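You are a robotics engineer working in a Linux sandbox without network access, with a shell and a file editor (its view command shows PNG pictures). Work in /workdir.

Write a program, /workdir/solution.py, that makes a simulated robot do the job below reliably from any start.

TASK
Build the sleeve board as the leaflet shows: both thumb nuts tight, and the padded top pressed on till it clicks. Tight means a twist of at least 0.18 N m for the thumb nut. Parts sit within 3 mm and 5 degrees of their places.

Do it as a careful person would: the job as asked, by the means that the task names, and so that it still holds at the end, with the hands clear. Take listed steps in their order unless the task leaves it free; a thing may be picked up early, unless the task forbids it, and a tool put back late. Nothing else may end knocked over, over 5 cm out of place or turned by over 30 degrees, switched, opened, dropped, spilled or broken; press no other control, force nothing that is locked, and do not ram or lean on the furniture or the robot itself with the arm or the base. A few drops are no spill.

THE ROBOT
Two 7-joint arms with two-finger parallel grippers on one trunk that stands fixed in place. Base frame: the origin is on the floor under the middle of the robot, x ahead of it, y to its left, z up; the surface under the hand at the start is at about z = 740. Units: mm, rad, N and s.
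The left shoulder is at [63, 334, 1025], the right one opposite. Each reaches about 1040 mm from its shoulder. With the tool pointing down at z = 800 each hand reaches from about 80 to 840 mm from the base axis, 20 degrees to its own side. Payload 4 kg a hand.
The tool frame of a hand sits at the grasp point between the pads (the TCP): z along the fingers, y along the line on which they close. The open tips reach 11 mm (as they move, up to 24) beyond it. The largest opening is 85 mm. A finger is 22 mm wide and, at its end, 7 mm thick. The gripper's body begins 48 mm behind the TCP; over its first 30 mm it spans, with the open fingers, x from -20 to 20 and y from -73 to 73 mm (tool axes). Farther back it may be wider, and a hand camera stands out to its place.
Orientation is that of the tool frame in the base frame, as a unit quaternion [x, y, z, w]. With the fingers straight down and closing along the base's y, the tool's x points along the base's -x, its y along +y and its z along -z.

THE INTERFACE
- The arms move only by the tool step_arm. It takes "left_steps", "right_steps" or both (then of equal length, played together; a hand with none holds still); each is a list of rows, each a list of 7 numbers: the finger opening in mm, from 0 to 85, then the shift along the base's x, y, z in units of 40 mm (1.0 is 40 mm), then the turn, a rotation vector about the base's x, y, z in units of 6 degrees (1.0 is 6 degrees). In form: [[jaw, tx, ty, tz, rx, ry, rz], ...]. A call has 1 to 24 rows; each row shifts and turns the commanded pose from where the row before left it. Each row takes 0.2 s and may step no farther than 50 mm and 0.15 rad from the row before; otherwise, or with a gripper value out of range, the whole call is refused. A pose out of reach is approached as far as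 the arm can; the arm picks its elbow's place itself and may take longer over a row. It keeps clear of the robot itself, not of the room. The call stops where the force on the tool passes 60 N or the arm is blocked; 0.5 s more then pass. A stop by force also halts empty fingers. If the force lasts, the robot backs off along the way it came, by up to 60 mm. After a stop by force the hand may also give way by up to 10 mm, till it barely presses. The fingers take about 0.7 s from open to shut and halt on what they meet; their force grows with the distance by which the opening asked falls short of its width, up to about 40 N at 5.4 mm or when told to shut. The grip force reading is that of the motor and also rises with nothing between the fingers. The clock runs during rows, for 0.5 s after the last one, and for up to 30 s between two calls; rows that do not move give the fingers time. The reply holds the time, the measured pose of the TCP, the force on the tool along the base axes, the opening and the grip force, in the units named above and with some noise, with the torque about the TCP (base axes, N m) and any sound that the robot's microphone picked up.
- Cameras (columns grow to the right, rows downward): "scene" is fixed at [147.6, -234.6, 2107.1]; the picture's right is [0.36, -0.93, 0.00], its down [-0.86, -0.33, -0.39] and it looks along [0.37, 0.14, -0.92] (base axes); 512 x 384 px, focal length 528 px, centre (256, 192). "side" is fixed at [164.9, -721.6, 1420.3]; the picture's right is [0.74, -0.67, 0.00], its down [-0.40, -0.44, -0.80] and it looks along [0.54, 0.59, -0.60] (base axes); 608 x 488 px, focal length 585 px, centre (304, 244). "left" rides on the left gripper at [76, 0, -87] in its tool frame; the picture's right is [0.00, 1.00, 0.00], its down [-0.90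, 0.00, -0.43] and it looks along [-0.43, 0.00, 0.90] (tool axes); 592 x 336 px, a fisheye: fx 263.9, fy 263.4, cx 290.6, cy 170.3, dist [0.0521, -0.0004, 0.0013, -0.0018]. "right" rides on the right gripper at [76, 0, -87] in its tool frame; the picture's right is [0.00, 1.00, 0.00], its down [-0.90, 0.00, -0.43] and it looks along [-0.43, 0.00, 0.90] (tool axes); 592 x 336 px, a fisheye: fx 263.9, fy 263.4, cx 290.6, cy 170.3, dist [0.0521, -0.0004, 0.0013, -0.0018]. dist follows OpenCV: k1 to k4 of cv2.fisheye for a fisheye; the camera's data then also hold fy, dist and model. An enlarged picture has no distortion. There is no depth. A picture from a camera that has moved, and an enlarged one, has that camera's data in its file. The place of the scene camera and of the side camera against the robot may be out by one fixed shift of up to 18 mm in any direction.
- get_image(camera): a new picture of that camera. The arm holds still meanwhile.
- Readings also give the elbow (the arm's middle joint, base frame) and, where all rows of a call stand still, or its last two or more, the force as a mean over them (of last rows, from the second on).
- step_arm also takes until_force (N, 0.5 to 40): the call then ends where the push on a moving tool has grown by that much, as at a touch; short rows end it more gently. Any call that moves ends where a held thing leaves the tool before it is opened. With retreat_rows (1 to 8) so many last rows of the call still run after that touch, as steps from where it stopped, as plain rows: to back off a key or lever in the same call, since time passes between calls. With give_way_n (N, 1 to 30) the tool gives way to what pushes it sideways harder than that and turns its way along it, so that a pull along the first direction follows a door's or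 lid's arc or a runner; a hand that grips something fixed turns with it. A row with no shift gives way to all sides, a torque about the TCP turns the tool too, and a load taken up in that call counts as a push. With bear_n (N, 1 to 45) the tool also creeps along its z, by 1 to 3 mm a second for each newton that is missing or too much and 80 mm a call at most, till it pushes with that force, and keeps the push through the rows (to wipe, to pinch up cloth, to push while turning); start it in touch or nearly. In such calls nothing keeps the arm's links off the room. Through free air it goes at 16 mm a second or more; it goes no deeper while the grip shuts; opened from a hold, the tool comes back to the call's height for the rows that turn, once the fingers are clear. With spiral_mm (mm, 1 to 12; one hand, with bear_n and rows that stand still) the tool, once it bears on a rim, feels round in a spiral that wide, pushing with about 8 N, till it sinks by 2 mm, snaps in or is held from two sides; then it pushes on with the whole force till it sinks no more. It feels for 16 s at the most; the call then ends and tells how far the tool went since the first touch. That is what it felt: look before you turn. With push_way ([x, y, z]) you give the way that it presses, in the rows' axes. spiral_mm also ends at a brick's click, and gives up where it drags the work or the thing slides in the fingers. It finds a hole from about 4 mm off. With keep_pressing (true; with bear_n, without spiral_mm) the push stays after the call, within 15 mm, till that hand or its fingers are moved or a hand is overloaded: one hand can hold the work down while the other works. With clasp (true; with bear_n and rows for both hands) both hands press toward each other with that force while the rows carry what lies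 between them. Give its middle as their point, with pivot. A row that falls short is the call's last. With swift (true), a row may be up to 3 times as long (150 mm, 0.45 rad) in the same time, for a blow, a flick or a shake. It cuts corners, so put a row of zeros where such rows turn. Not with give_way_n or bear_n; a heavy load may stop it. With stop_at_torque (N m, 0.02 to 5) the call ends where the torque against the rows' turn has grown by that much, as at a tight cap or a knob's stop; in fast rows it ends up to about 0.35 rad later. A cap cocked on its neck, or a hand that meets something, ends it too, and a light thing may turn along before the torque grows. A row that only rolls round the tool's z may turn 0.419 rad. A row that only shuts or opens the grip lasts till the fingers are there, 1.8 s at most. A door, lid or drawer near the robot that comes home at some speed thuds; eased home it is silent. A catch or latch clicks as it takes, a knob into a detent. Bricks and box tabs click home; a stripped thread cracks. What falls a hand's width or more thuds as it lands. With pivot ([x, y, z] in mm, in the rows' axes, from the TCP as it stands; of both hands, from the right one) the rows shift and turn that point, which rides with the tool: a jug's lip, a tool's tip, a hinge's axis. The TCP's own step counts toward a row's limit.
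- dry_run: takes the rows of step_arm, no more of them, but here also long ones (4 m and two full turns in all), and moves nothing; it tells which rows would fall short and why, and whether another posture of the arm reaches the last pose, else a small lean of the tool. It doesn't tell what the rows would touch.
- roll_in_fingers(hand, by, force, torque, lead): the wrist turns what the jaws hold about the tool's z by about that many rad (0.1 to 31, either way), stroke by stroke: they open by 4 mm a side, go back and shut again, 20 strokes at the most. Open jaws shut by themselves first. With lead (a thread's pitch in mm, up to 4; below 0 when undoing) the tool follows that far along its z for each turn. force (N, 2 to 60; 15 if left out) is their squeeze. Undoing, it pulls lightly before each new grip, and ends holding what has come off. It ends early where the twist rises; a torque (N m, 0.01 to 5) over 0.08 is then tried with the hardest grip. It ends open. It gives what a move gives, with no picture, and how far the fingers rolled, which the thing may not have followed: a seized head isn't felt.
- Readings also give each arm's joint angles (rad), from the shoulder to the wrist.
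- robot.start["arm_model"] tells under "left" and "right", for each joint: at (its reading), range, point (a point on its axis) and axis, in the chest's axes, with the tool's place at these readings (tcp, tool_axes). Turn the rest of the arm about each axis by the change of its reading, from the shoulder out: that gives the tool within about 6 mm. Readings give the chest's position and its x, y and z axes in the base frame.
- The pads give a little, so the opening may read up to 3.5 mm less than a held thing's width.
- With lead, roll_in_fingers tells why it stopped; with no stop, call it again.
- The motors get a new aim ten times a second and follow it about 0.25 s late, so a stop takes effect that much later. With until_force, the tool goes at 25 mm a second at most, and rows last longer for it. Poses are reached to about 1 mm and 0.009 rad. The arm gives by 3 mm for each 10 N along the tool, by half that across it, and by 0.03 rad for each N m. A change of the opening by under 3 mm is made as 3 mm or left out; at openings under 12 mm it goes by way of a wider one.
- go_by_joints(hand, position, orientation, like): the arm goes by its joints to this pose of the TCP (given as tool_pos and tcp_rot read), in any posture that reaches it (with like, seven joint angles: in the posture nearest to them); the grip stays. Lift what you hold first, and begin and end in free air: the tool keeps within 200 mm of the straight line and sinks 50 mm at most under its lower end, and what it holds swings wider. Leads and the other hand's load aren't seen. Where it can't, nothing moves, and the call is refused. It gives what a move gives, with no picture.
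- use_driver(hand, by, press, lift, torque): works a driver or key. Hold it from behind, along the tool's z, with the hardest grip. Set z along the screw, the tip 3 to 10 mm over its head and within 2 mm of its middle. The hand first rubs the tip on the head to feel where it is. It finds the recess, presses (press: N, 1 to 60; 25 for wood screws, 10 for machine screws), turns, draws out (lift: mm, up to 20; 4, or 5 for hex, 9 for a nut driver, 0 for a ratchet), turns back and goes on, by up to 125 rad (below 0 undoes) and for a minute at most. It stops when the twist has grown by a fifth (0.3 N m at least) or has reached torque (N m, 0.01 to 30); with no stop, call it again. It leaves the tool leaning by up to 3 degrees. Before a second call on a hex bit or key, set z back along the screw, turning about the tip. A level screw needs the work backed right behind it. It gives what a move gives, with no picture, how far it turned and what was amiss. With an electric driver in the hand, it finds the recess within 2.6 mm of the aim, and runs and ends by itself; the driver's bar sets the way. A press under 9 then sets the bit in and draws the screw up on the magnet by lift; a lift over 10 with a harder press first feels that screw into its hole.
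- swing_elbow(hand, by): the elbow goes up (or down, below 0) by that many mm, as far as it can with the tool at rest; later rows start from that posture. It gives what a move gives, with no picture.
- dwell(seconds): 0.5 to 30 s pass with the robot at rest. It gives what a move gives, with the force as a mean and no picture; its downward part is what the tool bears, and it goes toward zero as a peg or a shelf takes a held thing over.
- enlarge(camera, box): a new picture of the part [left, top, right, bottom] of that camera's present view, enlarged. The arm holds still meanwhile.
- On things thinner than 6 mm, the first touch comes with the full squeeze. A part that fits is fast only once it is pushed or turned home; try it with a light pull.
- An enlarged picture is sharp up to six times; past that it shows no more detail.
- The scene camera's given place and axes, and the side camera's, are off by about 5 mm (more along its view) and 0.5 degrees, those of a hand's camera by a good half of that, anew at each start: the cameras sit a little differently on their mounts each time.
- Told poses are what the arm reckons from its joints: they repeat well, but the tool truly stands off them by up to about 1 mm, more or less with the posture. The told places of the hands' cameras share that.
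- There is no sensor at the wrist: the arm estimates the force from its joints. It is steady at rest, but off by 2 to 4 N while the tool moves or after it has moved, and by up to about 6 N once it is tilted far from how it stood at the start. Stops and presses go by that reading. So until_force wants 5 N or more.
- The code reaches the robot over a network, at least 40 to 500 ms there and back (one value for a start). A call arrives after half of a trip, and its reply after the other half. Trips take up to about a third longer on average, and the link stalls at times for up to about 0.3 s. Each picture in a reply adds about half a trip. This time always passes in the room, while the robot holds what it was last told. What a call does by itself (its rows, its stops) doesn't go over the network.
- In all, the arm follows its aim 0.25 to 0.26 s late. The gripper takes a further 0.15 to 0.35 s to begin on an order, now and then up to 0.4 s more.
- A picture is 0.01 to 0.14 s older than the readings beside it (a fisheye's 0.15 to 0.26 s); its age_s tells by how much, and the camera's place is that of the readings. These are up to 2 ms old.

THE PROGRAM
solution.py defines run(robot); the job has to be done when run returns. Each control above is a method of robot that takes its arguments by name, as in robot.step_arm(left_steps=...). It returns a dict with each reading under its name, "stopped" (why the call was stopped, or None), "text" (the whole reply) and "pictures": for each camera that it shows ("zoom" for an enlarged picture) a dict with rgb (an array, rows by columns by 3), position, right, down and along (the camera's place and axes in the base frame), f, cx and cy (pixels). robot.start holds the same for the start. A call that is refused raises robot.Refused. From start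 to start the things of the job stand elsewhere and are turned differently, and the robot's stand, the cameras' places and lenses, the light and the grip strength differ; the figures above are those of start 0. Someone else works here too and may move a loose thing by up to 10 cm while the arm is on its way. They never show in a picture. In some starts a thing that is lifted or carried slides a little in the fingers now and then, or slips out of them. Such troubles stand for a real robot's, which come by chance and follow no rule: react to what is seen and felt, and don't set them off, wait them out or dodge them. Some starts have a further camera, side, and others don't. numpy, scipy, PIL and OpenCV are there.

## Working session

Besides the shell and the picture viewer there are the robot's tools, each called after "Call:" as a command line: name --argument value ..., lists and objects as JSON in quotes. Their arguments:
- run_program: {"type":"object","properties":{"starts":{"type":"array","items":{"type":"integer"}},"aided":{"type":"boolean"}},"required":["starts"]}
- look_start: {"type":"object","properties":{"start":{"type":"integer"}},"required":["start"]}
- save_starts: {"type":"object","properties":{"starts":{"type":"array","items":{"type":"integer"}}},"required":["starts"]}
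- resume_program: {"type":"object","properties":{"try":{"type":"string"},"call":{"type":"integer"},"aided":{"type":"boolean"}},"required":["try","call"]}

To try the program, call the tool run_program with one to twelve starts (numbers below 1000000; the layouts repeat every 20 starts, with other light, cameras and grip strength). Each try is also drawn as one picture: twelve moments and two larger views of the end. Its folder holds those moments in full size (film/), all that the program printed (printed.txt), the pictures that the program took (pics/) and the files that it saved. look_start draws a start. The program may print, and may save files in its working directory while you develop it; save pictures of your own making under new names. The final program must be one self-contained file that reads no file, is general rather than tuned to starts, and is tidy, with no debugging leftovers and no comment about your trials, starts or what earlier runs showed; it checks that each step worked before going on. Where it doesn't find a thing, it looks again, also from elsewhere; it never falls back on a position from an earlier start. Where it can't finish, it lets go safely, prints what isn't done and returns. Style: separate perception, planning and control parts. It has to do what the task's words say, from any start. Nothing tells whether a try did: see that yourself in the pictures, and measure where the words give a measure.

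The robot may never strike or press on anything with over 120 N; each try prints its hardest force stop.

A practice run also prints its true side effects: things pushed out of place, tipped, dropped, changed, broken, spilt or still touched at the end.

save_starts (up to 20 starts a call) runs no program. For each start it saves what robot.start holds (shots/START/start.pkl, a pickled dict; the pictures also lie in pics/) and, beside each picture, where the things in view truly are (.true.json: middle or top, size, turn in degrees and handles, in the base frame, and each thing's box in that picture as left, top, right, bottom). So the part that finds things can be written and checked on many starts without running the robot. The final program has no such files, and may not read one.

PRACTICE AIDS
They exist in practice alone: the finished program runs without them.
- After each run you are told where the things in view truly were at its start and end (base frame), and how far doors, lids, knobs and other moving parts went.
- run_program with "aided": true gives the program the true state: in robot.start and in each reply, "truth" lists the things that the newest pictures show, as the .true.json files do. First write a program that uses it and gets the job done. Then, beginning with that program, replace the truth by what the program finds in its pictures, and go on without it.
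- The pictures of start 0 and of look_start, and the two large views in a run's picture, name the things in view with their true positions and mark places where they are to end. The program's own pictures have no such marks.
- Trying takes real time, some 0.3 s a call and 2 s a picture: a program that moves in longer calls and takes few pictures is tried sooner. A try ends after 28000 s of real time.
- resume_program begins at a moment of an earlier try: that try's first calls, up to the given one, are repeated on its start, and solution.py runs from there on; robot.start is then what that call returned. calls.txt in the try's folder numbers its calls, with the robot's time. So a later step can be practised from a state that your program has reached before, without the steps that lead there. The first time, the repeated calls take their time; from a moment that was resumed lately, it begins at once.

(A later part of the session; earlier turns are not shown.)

```bash
cd /workdir && cat runs/009_start51/trace.txt | cut -c1-220 | head -330
```

```text
  #1 5.4 (3s) use<survey step r  [364.1, -491.0, 1006.6] F[0.2, 0.2, 0.2] Tz0.21 w85.1 j0.45  
  #2 7.1 (1s) use<survey step r  [349.3, -561.7, 999.7] F[0.6, -0.4, 0.8] Tz0.14 w85.1 j0.07  
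  #3 12.6 (3s) survey step l  [368.5, 515.4, 1004.8] F[-0.1, -1.7, -0.1] Tz0.33 w85.1 j0.52  
  #4 14.2 (1s) survey step l  [349.7, 560.4, 1000.8] F[1.0, -1.5, -0.7] Tz0.06 w85.1 j0.07  
  #5 17.5 (2s) look_for_small_parts<survey step l  [638.0, 390.3, 1080.4] F[-0.1, 0.1, 0.3] Tz0.04 w85.1 j-1.40  
  #6 pic left (1s) look_for_small_parts<survey
  #7 pic left (1s) look_for_small_parts<survey
     = spot_small_parts [] ((post [679.52 224.66 820.85]) (post [683.43 314.83 821.01]) (thumb nut [621.49 317.72 759.  ]) (washer [566.36 319.91 757.05]) (washer [562.66 230.01 757.02]) (thumb nut [617.65 227.64 758.81]
  #8 21.0 (2s) survey step l  [621.6, 273.0, 951.8] F[-0.3, -1.2, 1.6] Tz0.13 w85.1 j-1.44  
  #9 pic left (1s) survey
     = measure_upright ['post'] ([679.32 224.58 821.52] r[0. 0. 0.] 0.91)
     = measure_upright ['post'] ([683.12 314.77 821.73] r[0. 0. 0.] 0.88)
     = measure_upright ['thumb nut'] ([621.25 317.57 760.02] r[0. 0. 0.] 0.89)
     = measure_upright ['washer'] ([566.3  319.9  757.87] r[0. 0. 0.] 0.73)
     = measure_upright ['washer'] ([562.57 230.07 757.76] r[0. 0. 0.] 0.77)
     = measure_upright ['thumb nut'] ([617.46 227.35 759.16] r[0. 0. 0.] 0.88)
  #10 25.3 (2s) survey step l  [621.0, 272.9, 912.1] F[0.0, -0.6, -1.4] Tz0.14 w85.1 j-0.05  
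  #11 pic left (1s) survey
     = measure_upright ['post'] ([677.48 228.46 822.04] r[0. 0. 0.] 0.88)
     = measure_upright ['post'] ([681.27 318.55 822.18] r[0. 0. 0.] 0.90)
     = measure_upright ['thumb nut'] ([619.3  321.07 759.6 ] r[0. 0. 0.] 0.87)
     = measure_upright ['washer'] ([564.32 323.33 757.75] r[0. 0. 0.] 0.82)
     = measure_upright ['washer'] ([560.55 233.3  757.75] r[0. 0. 0.] 0.77)
     = measure_upright ['thumb nut'] ([615.47 231.08 759.49] r[0. 0. 0.] 0.88)
  #12 29.5 (2s) survey step l  [621.3, 272.7, 912.4] F[0.0, -0.7, 1.1] Tz0.17 w85.1 j1.33  
  #13 pic left (1s) survey
     = measure_upright ['post'] ([681.19 230.25 821.95] r[0. 0. 0.] 0.88)
     = measure_upright ['post'] ([684.94 320.39 822.06] r[0. 0. 0.] 0.91)
     = measure_upright ['thumb nut'] ([622.77 323.17 759.39] r[0. 0. 0.] 0.86)
     = measure_upright ['washer'] ([567.71 325.32 757.74] r[0. 0. 0.] 0.77)
     = measure_upright ['washer'] ([563.99 235.06 758.02] r[0. 0. 0.] 0.77)
     = measure_upright ['thumb nut'] ([619.04 232.72 760.44] r[0. 0. 0.] 0.88)
     = solve_mount [] ([ 1.07 -3.04  1.57] r[ 0.   -0.11 -0.06] [[679.66 227.93 820.96] [683.38 317.18 821.14] [621.97 319.84 759.08] [567.39 322.12 757.08] [563.65 232.81 756.92] [618.26 230.55 758.92]] [0.05 0.04 0.03 
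  #14 34.4 (2s) scene<find_board step l  [349.3, 560.2, 1001.0] F[0.1, -1.2, -0.5] Tz0.16 w85.1 j0.04  
  #15 pic scene (0s) scene<find_board
     = spot_board ['base'] ([668. -24. 758.] r[ 0.  0. 99.] 0.86)
  #16 39.8 (3s) find_board<find_base step l  [635.0, 36.7, 1052.2] F[-1.4, -2.4, -0.7] Tz0.18 w85.1 j-1.52  
  #17 pic left (1s) find_board<find_base
     = spot_board ['base'] ([664. -24. 758.] r[ 0.  0. 99.] 0.92)
  #18 pic left (1s) find_board<find_base
     = measure_board ['base'] ([663.83 -23.78 757.36] r[ 0.    0.   97.72] 1.00)
  #19 pic left (1s) find_base<prepare_base
     = measure_upright ['bolt'] ([667.03 -13.72 867.  ] r[0. 0. 0.] 0.29)
     = measure_upright ['thumb nut'] ([657.3   -8.71 864.5 ] r[0. 0. 0.] 0.09)
     = measure_upright ['bolt'] ([665.74 -37.98 866.99] r[0. 0. 0.] 0.87)
     = measure_upright ['thumb nut'] ([665.58 -38.37 864.5 ] r[0. 0. 0.] 0.09)
  #20 45.2 (2s) scene<prepare_base step l  [348.9, 560.1, 1001.2] F[-0.7, -4.2, 0.5] Tz0.16 w85.1 j0.03  
  #21 pic scene (0s) scene<prepare_base
     = free_room [] 
     = plan_base_move [] [-70.    10.     0.     0.     0.    -0.52]
  #22 51.2 (3s) prepare_base step l  [657.1, -34.4, 911.4] F[-2.0, -2.2, -0.8] Tz0.11 w30.4 j-0.05  
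  #23 pic left (1s) prepare_base
     = measure_upright ['bolt'] ([665.84 -38.69 866.96] r[0. 0. 0.] 0.70)
  #24 52.4 (1s) prepare_base step l  [658.8, -34.1, 911.5] F[-0.6, -2.5, -0.7] Tz0.06 w30.4 j-0.04  
  #25 56.7 (2s) prepare_base step l until=7.0 [666.2, -38.0, 836.0] F[1.1, -0.7, 0.7] Tz0.04 w30.4 j-0.06  
  #26 58.2 (1s) prepare_base step l  [666.0, -38.7, 835.7] F[0.3, -1.4, -0.5] Tz0.15 w5.9 j-0.06  
  #27 62.8 (5s) prepare_base step l until=20.0 [595.1, -28.0, 834.4] F[0.5, -3.5, -1.7] Tz0.19 w5.9 j0.28  
  #28 64.8 (1s) prepare_base step l  [595.2, -27.9, 835.4] F[-1.0, -0.5, 0.2] Tz0.08 w30.1 j0.28  
  #29 66.5 (1s) scene<find_board step l  [594.9, -28.5, 912.0] F[-0.9, -2.0, 0.2] Tz0.13 w30.1 j0.31  
  #30 70.9 (2s) scene<find_board step l  [348.5, 561.3, 1001.4] F[0.3, -1.3, -0.5] Tz0.19 w30.1 j0.04  
  #31 pic scene (0s) scene<find_board
     = spot_board ['base'] ([600. -12. 758.] r[ 0.  0. 87.] 0.88)
  #32 76.3 (3s) find_board<find_base step l  [620.6, 21.5, 1051.4] F[0.1, 0.3, 0.0] Tz0.14 w85.1 j-1.52  
  #33 pic left (1s) find_board<find_base
     = spot_board ['base'] ([596. -12. 758.] r[ 0.  0. 87.] 0.89)
  #34 pic left (1s) find_board<find_base
     = measure_board ['base'] ([596.63 -13.9  757.59] r[ -0.    -0.   -91.57] 1.00)
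  #35 pic left (1s) find_base<prepare_base
     = measure_upright ['bolt'] ([596.41 -28.41 867.  ] r[0. 0. 0.] 0.97)
     = measure_upright ['thumb nut'] ([599.35 -23.92 864.5 ] r[0. 0. 0.] 0.09)
     = measure_upright ['bolt'] ([600.04   4.99 867.  ] r[0. 0. 0.] 0.00)
     = measure_upright ['thumb nut'] ([600.6   -0.62 864.5 ] r[0. 0. 0.] 0.09)
  #36 82.1 (2s) scene<prepare_base step l  [348.0, 560.0, 1001.8] F[0.4, -0.9, 1.2] Tz0.1 w85.1 j0.03  
  #37 pic scene (0s) scene<prepare_base
     = free_room [] 
     = plan_base_move [] [-20.     0.     0.     0.     0.    -0.21]
  #38 87.7 (3s) prepare_base step l  [595.2, -29.4, 912.6] F[-0.4, -2.2, 0.1] Tz0.07 w30.1 j-0.13  
  #39 pic left (1s) prepare_base
     = measure_upright ['bolt'] ([596.93 -29.27 866.92] r[0. 0. 0.] 0.72)
  #40 88.9 (1s) prepare_base step l  [597.1, -29.4, 912.4] F[-0.8, 0.0, -0.8] Tz0.19 w30.1 j-0.13  
  #41 93.0 (2s) prepare_base step l until=7.0 [597.1, -29.1, 834.3] F[-0.6, -2.4, 2.7] Tz0.07 w30.1 j-0.17  
  #42 94.4 (1s) prepare_base step l  [596.9, -29.6, 834.7] F[-0.2, -2.5, 2.2] Tz-0.01 w5.9 j-0.17  
  #43 96.1 (2s) prepare_base step l until=20.0 [579.5, -28.4, 834.7] F[2.7, -1.8, -0.6] Tz0.07 w5.9 j-0.01  
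  #44 97.6 (1s) prepare_base step l  [577.3, -29.4, 834.6] F[1.2, -0.8, 0.1] Tz0.12 w30.1 j-0.02  
  #45 99.2 (1s) scene<find_board step l  [577.5, -29.1, 910.8] F[-1.6, -1.7, -0.3] Tz0.11 w30.1 j0.02  
  #46 103.3 (2s) scene<find_board step l  [350.4, 559.8, 1000.2] F[0.1, -3.4, -1.1] Tz0.15 w30.1 j0.02  
  #47 pic scene (0s) scene<find_board
     = spot_board ['base'] ([584. -12. 758.] r[ 0.  0. 87.] 0.88)
  #48 108.7 (3s) find_board<find_base step l  [605.7, 21.0, 1050.0] F[-1.7, -1.8, -1.5] Tz-0.05 w85.1 j-1.54  
  #49 pic left (1s) find_board<find_base
     = spot_board ['base'] ([584. -12. 758.] r[ 0.  0. 87.] 0.91)
  #50 pic left (1s) find_board<find_base
     = measure_board ['base'] ([581.1  -13.36 757.31] r[ 0.    0.   86.06] 1.00)
  #51 pic left (1s) find_base<prepare_base
     = measure_upright ['bolt'] ([584.32   6.41 867.  ] r[0. 0. 0.] 0.00)
     = measure_upright ['thumb nut'] ([585.4    0.42 864.5 ] r[0. 0. 0.] 0.09)
     = measure_upright ['bolt'] ([580.54 -27.82 866.98] r[0. 0. 0.] 0.95)
     = measure_upright ['thumb nut'] ([583.3 -23.3 864.5] r[0. 0. 0.] 0.10)
  #52 114.7 (3s) scene<prepare_base step l  [350.4, 559.3, 1001.5] F[-0.3, -0.4, 1.1] Tz-0.06 w85.1 j0.02  
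  #53 pic scene (0s) scene<prepare_base
     = free_room [] 
     = plan_base_move [] [-20.    0.    0.    0.    0.   -0.1]
  #54 121.1 (3s) prepare_base step l  [579.5, -29.7, 911.4] F[-0.9, -1.8, -0.4] Tz0.13 w30.4 j-0.16  
  #55 pic left (1s) prepare_base
     = measure_upright ['bolt'] ([580.5  -28.34 866.91] r[0. 0. 0.] 0.71)
  #56 122.3 (1s) prepare_base step l  [580.3, -27.6, 911.7] F[0.0, -1.9, -1.1] Tz-0.11 w30.4 j-0.15  
  #57 126.4 (2s) prepare_base step l until=7.0 [580.4, -27.7, 834.3] F[-0.3, -1.0, 3.8] Tz0.12 w30.4 j-0.19  
  #58 127.8 (1s) prepare_base step l  [580.2, -28.2, 834.7] F[-0.6, -2.0, 3.3] Tz0.17 w5.9 j-0.19  
  #59 129.6 (2s) prepare_base step l until=20.0 [561.3, -26.6, 834.0] F[4.5, 0.2, -0.2] Tz0.07 w5.9 j-0.13  
  #60 131.1 (1s) prepare_base step l  [560.3, -27.6, 835.3] F[-0.6, -1.5, -1.3] Tz0.22 w30.1 j-0.13  
finding the base: it does not come within reach
  #61 132.8 (1s) scene<find_board step l  [560.5, -27.6, 910.1] F[0.0, -0.6, -0.9] Tz0.12 w30.1 j-0.10  
  #62 137.0 (2s) scene<find_board step l  [350.4, 559.3, 999.5] F[-0.1, -1.0, 0.4] Tz0.14 w30.1 j0.01  
  #63 pic scene (0s) scene<find_board
     = spot_board ['base'] ([568.  -8. 758.] r[ 0.  0. 84.] 0.90)
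  #64 142.2 (3s) find_board<find_base step l  [591.0, 24.2, 1049.2] F[-0.9, -0.5, 1.1] Tz0.0 w85.1 j-1.55  
  #65 pic left (1s) find_board<find_base
     = spot_board ['base'] ([564. -12. 758.] r[ 0.  0. 84.] 0.94)
  #66 pic left (1s) find_board<find_base
     = measure_board ['base'] ([563.19 -11.73 757.31] r[ 0.    0.   83.78] 1.00)
  #67 pic left (1s) find_base<prepare_base
     = measure_upright ['bolt'] ([565.79   8.46 867.  ] r[0. 0. 0.] 0.00)
     = measure_upright ['thumb nut'] ([567.52   2.07 864.5 ] r[0. 0. 0.] 0.09)
     = measure_upright ['bolt'] ([562.01 -26.21 866.99] r[0. 0. 0.] 0.93)
     = measure_upright ['thumb nut'] ([561.79 -26.4  864.5 ] r[0. 0. 0.] 0.10)
  #68 146.6 (2s) fetch_round<fit_round step l  [680.2, 226.7, 909.3] F[0.2, -2.2, -0.3] Tz0.21 w51.1 j-0.16  
  #69 pic left (1s) fetch_round<fit_round
     = identify [] (post [679.5  227.89 819.71] r[0. 0. 0.] 0.77)
  #70 147.9 (1s) fetch_round<fit_round step l  [679.2, 227.8, 909.8] F[-0.9, -2.0, 2.5] Tz0.09 w51.1 j-0.17  
  #71 152.8 (3s) fetch_round<fit_round step l until=7.0 [679.0, 228.2, 813.5] F[-1.6, -1.3, 2.7] Tz0.16 w51.1 j-0.21  
  #72 pic left (1s) fetch_round<fit_round
     = measure_upright ['post'] ([679.03 227.7  818.99] r[0. 0. 0.] 0.83)
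  #73 155.2 (2s) fetch_round<fit_round step l  [678.9, 227.8, 813.7] F[-2.7, -1.2, 3.1] Tz0.16 w35.6 j-0.21  
  #74 157.4 (2s) sight_bolt<fit_round step l  [678.8, 228.0, 957.6] F[0.0, -2.5, -0.7] Tz0.0 w35.6 j-0.15  
  #75 160.5 (3s) sight_bolt<fit_round step l  [540.9, -12.4, 947.6] F[-0.6, -1.2, 0.8] Tz0.11 w35.6 j-0.23  
  #76 pic left (1s) sight_bolt<fit_round
     = measure_held ['post'] ([-0.01 -0.52  5.51] r[ 0.49 -0.04 -0.41] 0.93)
     = measure_upright ['bolt'] ([561.71 -26.56 866.97] r[0. 0. 0.] 0.83)
  #77 162.1 (1s) lower<fit_round step l  [560.7, -26.9, 946.4] F[0.0, -0.4, -0.6] Tz0.27 w35.6 j-0.21  
  #78 163.4 (1s) lower<fit_round step l  [561.7, -27.1, 942.6] F[0.0, -1.6, -0.3] Tz0.16 w35.6 j-0.21  
  #79 164.7 (1s) lower<fit_round step l  [561.4, -26.6, 938.4] F[0.5, -2.3, -0.6] Tz0.04 w35.6 j-0.20  
  #80 170.2 (5s) lower<fit_round step l until=7.0 [561.4, -27.2, 870.9] F[-1.2, -1.4, 2.8] Tz0.1 w35.6 j-0.24  
  #81 173.9 (3s) lower<fit_round step l until=7.0 [561.4, -27.0, 828.9] F[0.7, -1.1, 1.5] Tz0.21 w35.6 j-0.26  
  #82 175.2 (1s) fit_round step l  [561.4, -27.0, 828.9] F[0.7, -1.2, 2.0] Tz0.23 w50.4 j-0.26  
  #83 176.8 (1s) check_seated<fit_round step l  [561.4, -27.3, 912.9] F[-2.0, -1.1, -0.9] Tz0.17 w50.8 j-0.22  
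  #84 178.1 (1s) check_seated<fit_round step l  [561.2, -27.0, 912.2] F[-1.9, -1.1, -0.9] Tz0.17 w50.8 j-0.22  
  #85 pic left (1s) check_seated<fit_round
     = measure_upright ['post'] ([561.73 -26.35 833.11] r[0. 0. 0.] 0.75)
  #86 182.0 (2s) fetch_round<fit_round step l  [683.5, 317.5, 912.3] F[-0.6, -0.7, -0.9] Tz0.24 w50.8 j-0.15  
  #87 pic left (1s) fetch_round<fit_round
     = identify [] (post [683.21 317.56 818.66] r[0. 0. 0.] 0.75)
  #88 183.3 (1s) fetch_round<fit_round step l  [683.4, 317.4, 912.1] F[-0.2, -1.7, -0.6] Tz0.19 w50.8 j-0.16  
  #89 188.4 (3s) fetch_round<fit_round step l until=7.0 [682.6, 317.4, 811.2] F[0.2, -0.9, 0.8] Tz0.1 w50.4 j-0.18  
  #90 pic left (1s) fetch_round<fit_round
     = measure_upright ['post'] ([682.44 317.44 819.01] r[0. 0. 0.] 0.85)
  #91 190.7 (2s) fetch_round<fit_round step l  [682.9, 317.7, 811.7] F[-1.6, -0.8, -0.3] Tz0.17 w36.0 j-0.19  
  #92 192.9 (2s) sight_bolt<fit_round step l  [682.8, 316.7, 954.7] F[-0.5, -0.8, -1.2] Tz0.17 w36.0 j-0.15  
  #93 197.2 (4s) sight_bolt<fit_round step l  [532.2, -123.5, 944.5] F[-1.8, -0.7, -0.8] Tz0.17 w36.0 j-0.16  
  #94 pic left (1s) sight_bolt<fit_round
     = measure_held ['post'] ([ 0.91 -0.33  7.37] r[ 0.44  0.11 -0.15] 0.91)
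     = measure_upright ['bolt'] ([ 549.76 -141.28  866.96] r[0. 0. 0.] 0.83)
  #95 198.8 (1s) lower<fit_round step l  [550.9, -141.4, 944.5] F[-2.5, 0.6, 0.1] Tz0.05 w36.0 j-0.10  
  #96 200.1 (1s) lower<fit_round step l  [549.8, -142.4, 939.5] F[-0.8, -1.8, 0.8] Tz0.16 w36.0 j-0.11  
  #97 201.4 (1s) lower<fit_round step l  [550.5, -141.8, 938.0] F[-1.5, 0.2, 0.5] Tz0.12 w36.0 j-0.11  
  #98 206.9 (6s) lower<fit_round step l until=7.0 [550.0, -141.9, 869.7] F[-0.2, 0.9, 2.0] Tz0.16 w36.0 j-0.17  
  #99 210.5 (5s) lower<fit_round step l until=7.0 [549.9, -141.8, 827.1] F[0.2, -1.8, 0.9] Tz0.0 w36.0 j-0.18  
  #100 211.8 (1s) fit_round step l  [549.9, -141.9, 827.2] F[0.2, -1.8, 1.4] Tz0.01 w50.8 j-0.18  
  #101 213.7 (1s) check_seated<fit_round step l  [549.8, -142.2, 912.9] F[-0.4, -1.6, -0.6] Tz0.39 w50.8 j-0.14  
  #102 214.9 (1s) check_seated<fit_round step l  [549.9, -142.0, 912.5] F[0.1, -1.1, -0.4] Tz0.31 w50.8 j-0.14  
  #103 pic left (1s) check_seated<fit_round
     = measure_upright ['post'] ([ 550.28 -140.68  833.18] r[0. 0. 0.] 0.74)
  #104 220.2 (2s) use<fit_board step l  [350.2, 560.9, 1002.1] F[-1.9, -2.3, 0.8] Tz0.13 w50.8 j0.00  
  #105 224.4 (2s) fit_board step r  [554.6, -82.6, 962.5] F[0.8, -1.3, -0.4] Tz0.01 w85.1 j-1.55  
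  #106 pic right (1s) fit_board
     = measure_upright ['bolt'] ([563.46 -25.03 866.85] r[0. 0. 0.] 0.99)
     = measure_upright ['bolt'] ([ 551.8  -140.33  867.01] r[0. 0. 0.] 0.98)
     = measure_upright ['post'] ([563.69 -25.28 835.35] r[0. 0. 0.] 0.85)
     = measure_upright ['post'] ([ 552.39 -140.04  835.11] r[0. 0. 0.] 0.89)
  #107 228.6 (2s) fit_board step r  [555.2, -82.4, 922.9] F[0.6, -1.0, 0.1] Tz0.14 w85.1 j-0.17  
  #108 pic right (1s) fit_board
     = measure_upright ['bolt'] ([560.83 -24.77 866.86] r[0. 0. 0.] 0.94)
     = measure_upright ['bolt'] ([ 549.07 -139.79  867.01] r[0. 0. 0.] 0.98)
     = measure_upright ['post'] ([561.11 -24.81 834.98] r[0. 0. 0.] 0.88)
     = measure_upright ['post'] ([ 549.87 -139.4   835.23] r[0. 0. 0.] 0.85)
  #109 232.7 (2s) fit_board step r  [554.7, -82.1, 922.8] F[1.4, -0.7, 1.0] Tz0.02 w85.1 j1.22  
  #110 pic right (1s) fit_board
     = measure_upright ['bolt'] ([560.43 -27.44 866.93] r[0. 0. 0.] 0.92)
     = measure_upright ['bolt'] ([ 548.7  -142.56  866.9 ] r[0. 0. 0.] 0.86)
     = measure_upright ['post'] ([560.75 -27.3  835.16] r[0. 0. 0.] 0.79)
     = measure_upright ['post'] ([ 549.32 -141.82  835.26] r[0. 0. 0.] 0.89)
     = solve_mount [] ([ 2.12 -0.37 -0.98] r[ 0.01 -0.07 -0.06] [[ 562.    -26.01  866.89] [ 550.28 -141.74  866.88] [ 562.25  -25.92  834.63] [ 550.91 -141.44  834.52]] [0.03 0.09 0.03 0.03 0.01 0.08 0.08 0.06 0.03 0.01
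  #111 238.0 (2s) scene<find_board step r  [348.7, -559.1, 1001.0] F[1.7, 0.3, 0.3] Tz0.17 w85.1 j-0.01  
  #112 pic scene (0s) scene<find_board
     = spot_board ['arm'] ([ 732. -304.  774.] r[  -0.   -0. -177.] 0.82)
  #113 242.6 (2s) find_board<fetch_board step r  [705.4, -342.5, 1050.9] F[0.5, -0.7, -0.2] Tz0.24 w85.1 j-1.50  
  #114 pic right (1s) find_board<fetch_board
     = spot_board ['arm'] ([ 732. -308.  774.] r[  -0.   -0. -177.] 0.86)
  #115 pic right (1s) find_board<fetch_board
     = measure_board ['arm'] ([ 730.63 -308.28  775.62] r[  -0.    -0.  -177.2] 0.95)
  #116 247.6 (2s) fetch_board<fit_board step r  [716.8, -308.0, 912.1] F[0.5, -0.5, -0.5] Tz0.3 w76.3 j-0.07  
  #117 pic right (1s) fetch_board<fit_board
     = refine ['arm'] ([ 731.79 -308.32  775.74] r[  -0.     -0.   -177.24] 0.96)
  #118 248.7 (0s) fetch_board<fit_board step r  [717.4, -309.0, 912.6] F[0.9, -0.6, -0.4] Tz0.23 w76.3 j-0.07  
  #119 254.2 (3s) fetch_board<fit_board step r until=7.0 [717.6, -308.7, 799.3] F[1.0, 0.9, 1.0] Tz0.17 w76.3 j-0.09  
  #120 255.9 (1s) fetch_board<fit_board step r until=7.0 [717.7, -308.7, 777.5] F[1.0, -0.7, 0.7] Tz0.23 w76.3 j-0.09  
  #121 257.6 (1s) fetch_board<fit_board step r  [717.7, -308.7, 777.5] F[0.8, -0.4, 0.6] Tz0.2 w59.6 j-0.09  
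  #122 pic right (1s) measure_held_board<fetch_board
     = measure_held ['arm'] ([-14.4   -0.12  -1.54] r[-0.08  0.05 -0.13] 0.92)
  #123 260.0 (2s) fetch_board<fit_board step r  [717.6, -308.7, 912.6] F[-0.2, -0.4, -2.6] Tz-0.01 w59.6 j-0.06  
  #124 261.8 (2s) fetch_board<fit_board step r  [589.9, -315.9, 912.1] F[0.5, -0.2, -1.3] Tz-0.03 w59.6 j-0.12  
  #125 265.2 (3s) sight_seat<fit_board step r  [493.6, -53.0, 927.1] F[0.6, -1.0, -1.4] Tz0.29 w59.6 j0.56  
  #126 pic right (1s) sight_seat<fit_board
     = measure_upright ['bolt'] ([562.89 -26.26 867.04] r[0. 0. 0.] 0.72)
  #127 267.6 (2s) sight_seat<fit_board step r  [480.9, -167.9, 927.5] F[0.1, -1.2, -1.0] Tz-0.08 w59.6 j0.75  
  #128 pic right (1s) sight_seat<fit_board
     = measure_upright ['bolt'] ([ 550.69 -140.32  867.02] r[0. 0. 0.] 0.83)
  #129 270.4 (3s) fit_board step r  [562.9, -22.8, 896.1] F[1.6, 0.3, -2.4] Tz0.19 w59.6 j0.63  
  #130 pic right (1s) measure_held_board<fit_board
     = measure_held ['arm'] ([-14.3    0.17  -1.48] r[-0.01  0.16 -0.19] 0.97)
  #131 272.0 (1s) lower<fit_board step r  [563.2, -22.8, 893.6] F[2.0, 0.5, -2.2] Tz0.23 w59.6 j0.63  
  #132 273.3 (1s) lower<fit_board step r  [562.9, -22.9, 888.5] F[1.0, -0.1, -1.8] Tz0.34 w59.6 j0.63  
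  #133 274.6 (1s) lower<fit_board step r  [563.1, -22.4, 885.1] F[-0.1, 0.8, -1.4] Tz0.13 w59.6 j0.62  
  #134 277.3 (3s) lower<fit_board step r until=7.0 [563.0, -22.5, 865.9] F[2.2, 1.1, -1.1] Tz0.06 w59.6 j0.59  stopped in row 10 (right hand): TOUCH
  #135 278.6 (1s) fit_board step r  [563.1, -22.4, 866.2] F[2.0, 1.0, 0.9] Tz0.07 w75.2 j0.59  
  #136 279.7 (1s) fit_board step r  [563.1, -22.8, 911.5] F[0.5, -0.8, 1.3] Tz-0.03 w75.2 j0.62  
  #137 284.5 (2s) fit_board step r  [586.5, -43.2, 1080.4] F[-0.4, -0.1, 0.6] Tz0.08 w75.2 j-1.52  
  #138 pic right (1s) fit_board
     = measure_board ['arm'] ([564.73  -9.61 850.18] r[ -0.    -0.   -95.97] 0.69)
  #139 288.7 (2s) use<fit_round step r  [350.2, -560.8, 1000.8] F[1.2, -0.9, 0.3] Tz0.0 w75.2 j0.06  
  #140 292.0 (2s) fetch_round<fit_round step l  [568.0, 322.7, 912.8] F[-1.3, -0.9, 0.8] Tz0.16 w38.9 j-0.12  
  #141 pic left (1s) fetch_round<fit_round
     = identify [] (washer [566.29 322.09 756.05] r[0. 0. 0.] 0.89)
  #142 293.3 (1s) fetch_round<fit_round step l  [566.0, 321.4, 912.9] F[-0.8, 0.4, -0.6] Tz0.22 w38.9 j-0.13  
  #143 298.8 (3s) fetch_round<fit_round step l until=7.0 [565.8, 322.2, 799.8] F[-1.7, -2.3, 0.6] Tz0.03 w38.9 j-0.16  
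  #144 300.6 (1s) fetch_round<fit_round step l until=7.0 [566.2, 321.7, 773.3] F[-1.7, -1.6, 1.1] Tz-0.14 w38.9 j-0.17  
  #145 pic left (1s) fetch_round<fit_round
     = measure_upright ['washer'] ([566.   322.01 755.74] r[0. 0. 0.] 0.94)
  #146 302.3 (1s) fetch_round<fit_round step l  [566.2, 321.9, 773.7] F[-1.6, -1.6, 1.4] Tz-0.13 w23.9 j-0.17  
  #147 304.4 (2s) sight_bolt<fit_round step l  [566.0, 322.1, 912.0] F[-2.1, -2.3, 0.4] Tz0.05 w23.9 j-0.13  
  #148 307.8 (4s) sight_bolt<fit_round step l  [540.9, -12.0, 898.7] F[-1.3, -0.3, -0.9] Tz0.21 w23.9 j-0.19  
  #149 pic left (1s) sight_bolt<fit_round
     = measure_held ['washer'] ([ -0.03  -0.62 -17.71] r[ 0.02 -0.15  0.03] 0.94)
     = measure_upright ['bolt'] ([562.18 -26.92 866.93] r[0. 0. 0.] 0.83)
  #150 309.4 (2s) lower<fit_round step l  [561.3, -27.0, 898.5] F[-1.3, -0.2, -0.8] Tz0.19 w23.9 j-0.17  
  #151 310.7 (1s) lower<fit_round step l  [561.5, -27.4, 893.2] F[0.6, -1.2, -0.1] Tz0.09 w23.9 j-0.17  
  #152 312.0 (1s) lower<fit_round step l  [561.6, -27.3, 890.3] F[-0.8, -1.6, 2.2] Tz0.24 w23.9 j-0.18  
  #153 314.5 (4s) lower<fit_round step l until=7.0 [561.9, -27.6, 873.0] F[-0.2, 0.0, 3.7] Tz0.22 w23.9 j-0.18  stopped in row 9 (left hand): TOUCH
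  #154 315.8 (3s) fit_round step l  [561.9, -27.6, 873.0] F[0.0, 0.0, 2.9] Tz0.25 w38.9 j-0.18  
  #155 316.8 (1s) check_seated<fit_round step l  [561.6, -27.8, 911.7] F[-0.9, -1.3, 1.1] Tz0.13 w38.9 j-0.17  
  #156 318.1 (1s) check_seated<fit_round step l  [561.8, -27.5, 911.2] F[-0.6, -2.2, 2.0] Tz0.16 w38.9 j-0.17  
  #157 pic left (1s) check_seated<fit_round
     = measure_upright ['washer'] ([562.23 -27.36 850.85] r[0. 0. 0.] 0.83)
  #158 321.3 (2s) fetch_round<fit_round step l  [563.9, 233.9, 911.4] F[-0.8, -3.1, 2.0] Tz0.18 w38.9 j-0.14  
  #159 pic left (1s) fetch_round<fit_round
     = identify [] (washer [563.17 232.15 756.18] r[0. 0. 0.] 0.85)
  #160 322.6 (1s) fetch_round<fit_round step l  [563.3, 231.6, 911.0] F[0.5, -1.6, 0.9] Tz0.12 w38.9 j-0.14  
  #161 328.1 (3s) fetch_round<fit_round step l until=7.0 [563.2, 231.7, 792.7] F[-2.7, -0.2, 2.4] Tz0.17 w38.9 j-0.19  
  #162 329.8 (1s) fetch_round<fit_round step l until=7.0 [563.1, 231.9, 770.5] F[1.2, -0.8, 2.6] Tz-0.03 w38.9 j-0.20  
  #163 pic left (1s) fetch_round<fit_round
     = measure_upright ['washer'] ([562.44 232.08 755.12] r[0. 0. 0.] 0.94)
  #164 331.4 (1s) fetch_round<fit_round step l  [563.1, 231.9, 770.7] F[1.1, -0.8, 3.0] Tz-0.05 w23.6 j-0.20  
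  #165 333.6 (2s) sight_bolt<fit_round step l  [562.8, 232.1, 909.3] F[-2.5, 0.3, 0.1] Tz0.21 w23.6 j-0.14  
  #166 337.3 (4s) sight_bolt<fit_round step l  [530.8, -124.9, 894.0] F[-0.6, -1.7, -0.4] Tz0.35 w23.6 j-0.14  
  #167 pic left (1s) sight_bolt<fit_round
     = measure_held ['washer'] ([  0.64  -0.36 -14.8 ] r[-0.1  -0.01  0.1 ] 0.94)
     = measure_upright ['bolt'] ([ 549.96 -141.33  866.96] r[0. 0. 0.] 0.78)
  #168 338.9 (2s) lower<fit_round step l  [549.8, -142.6, 892.7] F[-1.9, -0.5, 1.0] Tz0.1 w23.6 j-0.10  
  #169 340.2 (1s) lower<fit_round step l  [550.5, -142.2, 890.4] F[-0.7, -1.1, 0.5] Tz0.13 w23.6 j-0.10  
  #170 341.5 (1s) lower<fit_round step l  [550.0, -141.4, 887.4] F[-0.3, -0.9, 0.0] Tz-0.03 w23.6 j-0.10  
  #171 343.9 (7s) lower<fit_round step l until=7.0 [550.3, -142.4, 873.2] F[-1.2, -0.9, 0.6] Tz0.07 w23.6 j-0.11  stopped in row 9 (left hand): TOUCH
  #172 345.2 (4s) fit_round step l  [549.8, -142.1, 873.1] F[0.1, -2.9, 0.0] Tz0.25 w38.3 j-0.11  
  #173 346.3 (1s) check_seated<fit_round step l  [550.0, -141.5, 909.7] F[-0.8, -0.8, -0.8] Tz0.07 w38.3 j-0.09  
  #174 347.6 (1s) check_seated<fit_round step l  [549.8, -141.7, 910.2] F[-0.2, -0.2, -1.5] Tz-0.01 w38.3 j-0.09  
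  #175 pic left (1s) check_seated<fit_round
     = measure_upright ['washer'] ([ 549.99 -141.33  850.59] r[0. 0. 0.] 0.83)
  #176 352.0 (2s) fetch_round<fit_round step l  [621.4, 320.6, 910.5] F[-1.5, -3.1, -0.7] Tz0.24 w41.2 j-0.11  
  #177 pic left (1s) fetch_round<fit_round
     = identify [] (thumb nut [621.04 320.26 757.39] r[0. 0. 0.] 0.72)
  #178 353.3 (1s) fetch_round<fit_round step l  [621.4, 320.4, 910.5] F[-1.6, -3.0, -0.7] Tz0.24 w41.2 j-0.11  
  #179 358.8 (3s) fetch_round<fit_round step l until=7.0 [621.4, 320.2, 795.6] F[1.3, -0.1, 0.9] Tz0.19 w41.2 j-0.13  
  #180 360.6 (1s) fetch_round<fit_round step l until=7.0 [621.0, 319.4, 768.4] F[1.5, -2.0, 1.4] Tz0.36 w41.2 j-0.13  
  #181 pic left (1s) fetch_round<fit_round
     = measure_upright ['thumb nut'] ([620.73 319.86 757.3 ] r[0. 0. 0.] 0.83)
  #182 362.5 (2s) fetch_round<fit_round step l  [620.9, 319.2, 769.9] F[-0.9, -3.9, 3.5] Tz0.19 w25.9 j-0.13  
  #183 364.6 (2s) sight_bolt<fit_round step l  [621.1, 319.7, 912.1] F[-2.0, -1.2, -2.8] Tz0.15 w25.9 j-0.11  
  #184 368.1 (3s) sight_bolt<fit_round step l  [541.0, -13.2, 902.3] F[-0.6, -2.1, 0.4] Tz0.16 w25.9 j-0.18  
  #185 pic left (1s) sight_bolt<fit_round
     = measure_held ['thumb nut'] ([  0.53  -0.47 -12.62] r[-0.18  0.27 -0.01] 0.85)
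     = measure_upright ['bolt'] ([561.96 -27.03 866.94] r[0. 0. 0.] 0.81)
  #186 369.7 (1s) lower<fit_round step l  [561.9, -28.7, 901.5] F[-0.3, -0.5, -1.2] Tz0.21 w25.9 j-0.16  
  #187 371.0 (1s) lower<fit_round step l  [562.3, -27.7, 897.9] F[-0.9, -1.5, 0.9] Tz0.26 w25.9 j-0.15  
  #188 372.2 (1s) lower<fit_round step l  [562.3, -27.4, 895.7] F[-1.3, 0.4, 0.4] Tz0.18 w25.9 j-0.16  
  #189 374.5 (4s) lower<fit_round step l until=7.0 [561.7, -27.3, 882.1] F[-1.3, 0.4, 2.7] Tz0.09 w25.9 j-0.16  stopped in row 8 (left hand): TOUCH
  #190 375.8 (2s) fit_round step l  [561.7, -27.3, 882.1] F[-1.0, 0.4, 2.2] Tz0.08 w40.9 j-0.16  
  #191 439.3 (109s) tighten roll l by=31.0 force=15 torqu=0.08 lead=1.0 [561.3, -27.4, 879.2] F[0.9, -0.7, 0.5] Tz0.21 w38.9 j2.77 {'fingers rolled': 15.708, 'strokes': 6} 
  #192 499.9 (97s) tighten roll l by=31.0 force=15 torqu=0.08 lead=1.0 [561.8, -27.9, 877.5] F[-0.2, -1.1, -1.5] Tz0.17 w38.9 j2.78 {'fingers rolled': 12.566, 'strokes': 5} 
  #193 554.5 (87s) tighten roll l by=31.0 force=15 torqu=0.08 lead=1.0 [561.7, -27.6, 876.5] F[0.3, -1.0, -0.4] Tz0.01 w39.2 j1.65 {'fingers rolled': 8.762, 'strokes': 5} the twist at the wrist rose to the torque asked f
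  #194 567.3 (22s) tighten roll l by=0.8 force=15 torqu=0.3 lead=1.0 [561.5, -27.7, 876.6] F[-0.1, -0.4, 0.5] Tz0.14 w37.3 j1.95 {'fingers rolled': 0.175, 'strokes': 2} the twist at the wrist rose to the torque asked for
  #195 568.4 (1s) check_seated<tighten step l  [561.6, -27.4, 910.8] F[0.2, 0.2, -0.4] Tz0.05 w37.3 j1.97  
  #196 569.7 (1s) check_seated<tighten step l  [561.9, -27.3, 910.6] F[-0.2, 0.1, -0.2] Tz0.07 w37.3 j1.97  
  #197 pic left (1s) check_seated<tighten
     = measure_upright ['thumb nut'] ([562.31 -27.33 863.57] r[0. 0. 0.] 0.80)
  #198 575.3 (3s) fetch_round<fit_round step l  [617.6, 230.3, 910.9] F[-2.8, -1.4, 0.8] Tz0.11 w41.2 j0.02  
  #199 pic left (1s) fetch_round<fit_round
     = identify [] (thumb nut [617.78 230.42 757.88] r[0. 0. 0.] 0.70)
  #200 576.8 (1s) fetch_round<fit_round step l  [617.6, 230.4, 910.4] F[-0.4, -2.0, 0.7] Tz0.1 w41.2 j0.02  
  #201 582.3 (3s) fetch_round<fit_round step l until=7.0 [617.9, 231.0, 795.5] F[-0.6, -1.3, 0.8] Tz0.18 w41.2 j0.03  
  #202 584.1 (2s) fetch_round<fit_round step l until=7.0 [618.2, 231.3, 768.5] F[-1.5, 0.4, 1.3] Tz0.18 w41.2 j0.04  
  #203 pic left (1s) fetch_round<fit_round
     = measure_upright ['thumb nut'] ([617.36 230.02 756.98] r[0. 0. 0.] 0.83)
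  #204 585.8 (4s) fetch_round<fit_round step l  [618.0, 229.7, 769.9] F[0.2, -0.1, 2.8] Tz0.26 w25.6 j0.03  
  #205 587.9 (2s) sight_bolt<fit_round step l  [618.2, 231.0, 911.1] F[-0.8, -0.9, -2.0] Tz0.27 w25.6 j0.02  
  #206 591.6 (2s) sight_bolt<fit_round step l  [532.1, -123.6, 901.7] F[-0.5, -2.2, 1.7] Tz0.23 w25.6 j-0.03  
  #207 pic left (1s) sight_bolt<fit_round
     = measure_held ['thumb nut'] ([  0.97  -0.12 -12.81] r[-0.13  0.54 -0.12] 0.85)
     = measure_upright ['bolt'] ([ 549.62 -141.93  866.96] r[0. 0. 0.] 0.83)
  #208 593.2 (1s) lower<fit_round step l  [550.7, -142.0, 901.3] F[0.2, 0.5, -0.2] Tz0.01 w25.6 j-0.02  
  #209 594.5 (1s) lower<fit_round step l  [551.2, -142.7, 898.4] F[-1.0, -1.5, 0.2] Tz0.06 w25.6 j-0.02  
  #210 595.8 (1s) lower<fit_round step l  [549.8, -142.5, 895.1] F[-0.4, -1.1, 1.0] Tz0.27 w25.6 j-0.03  
  #211 598.0 (3s) lower<fit_round step l until=7.0 [550.0, -142.6, 881.9] F[-1.7, -0.5, 2.1] Tz0.24 w25.6 j-0.03  stopped in row 8 (left hand): TOUCH
  #212 599.2 (1s) fit_round step l  [550.0, -142.6, 881.9] F[-1.8, -0.6, 2.1] Tz0.25 w40.3 j-0.03  
  #213 663.9 (85s) tighten roll l by=31.0 force=15 torqu=0.08 lead=1.0 [549.4, -142.4, 879.6] F[0.2, -1.3, 0.7] Tz0.18 w38.3 j2.82 {'fingers rolled': 15.533, 'strokes': 6} 
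  #214 736.8 (104s) tighten roll l by=31.0 force=15 torqu=0.08 lead=1.0 [548.0, -141.1, 876.7] F[0.6, -1.1, 1.0] Tz0.16 w36.4 j2.81 {'fingers rolled': 15.708, 'strokes': 6} 
  #215 787.3 (77s) tighten roll l by=31.0 force=15 torqu=0.08 lead=1.0 [548.8, -142.0, 876.9] F[0.0, -1.7, 1.2] Tz0.22 w36.4 j0.11 {'fingers rolled': 6.51, 'strokes': 5} the twist at the wrist rose to the torque asked fo
  #216 799.6 (22s) tighten roll l by=0.8 force=15 torqu=0.3 lead=1.0 [549.0, -141.9, 877.0] F[0.3, -1.0, 0.8] Tz0.28 w37.3 j0.46 {'fingers rolled': 0.175, 'strokes': 2} the twist at the wrist rose to the torque asked for
  #217 800.7 (1s) check_seated<tighten step l  [549.4, -142.0, 911.0] F[1.4, -2.3, -0.1] Tz0.24 w37.3 j0.47  
  #218 801.9 (1s) check_seated<tighten step l  [549.5, -141.9, 910.7] F[1.6, -1.8, 0.7] Tz0.23 w37.3 j0.47  
  #219 pic left (1s) check_seated<tighten
     = measure_upright ['thumb nut'] ([ 549.43 -141.41  863.78] r[0. 0. 0.] 0.83)
  #220 804.4 (1s)  step l  [549.2, -141.5, 910.9] F[0.5, -0.3, -0.1] Tz0.14 w42.5 j-0.01  
```

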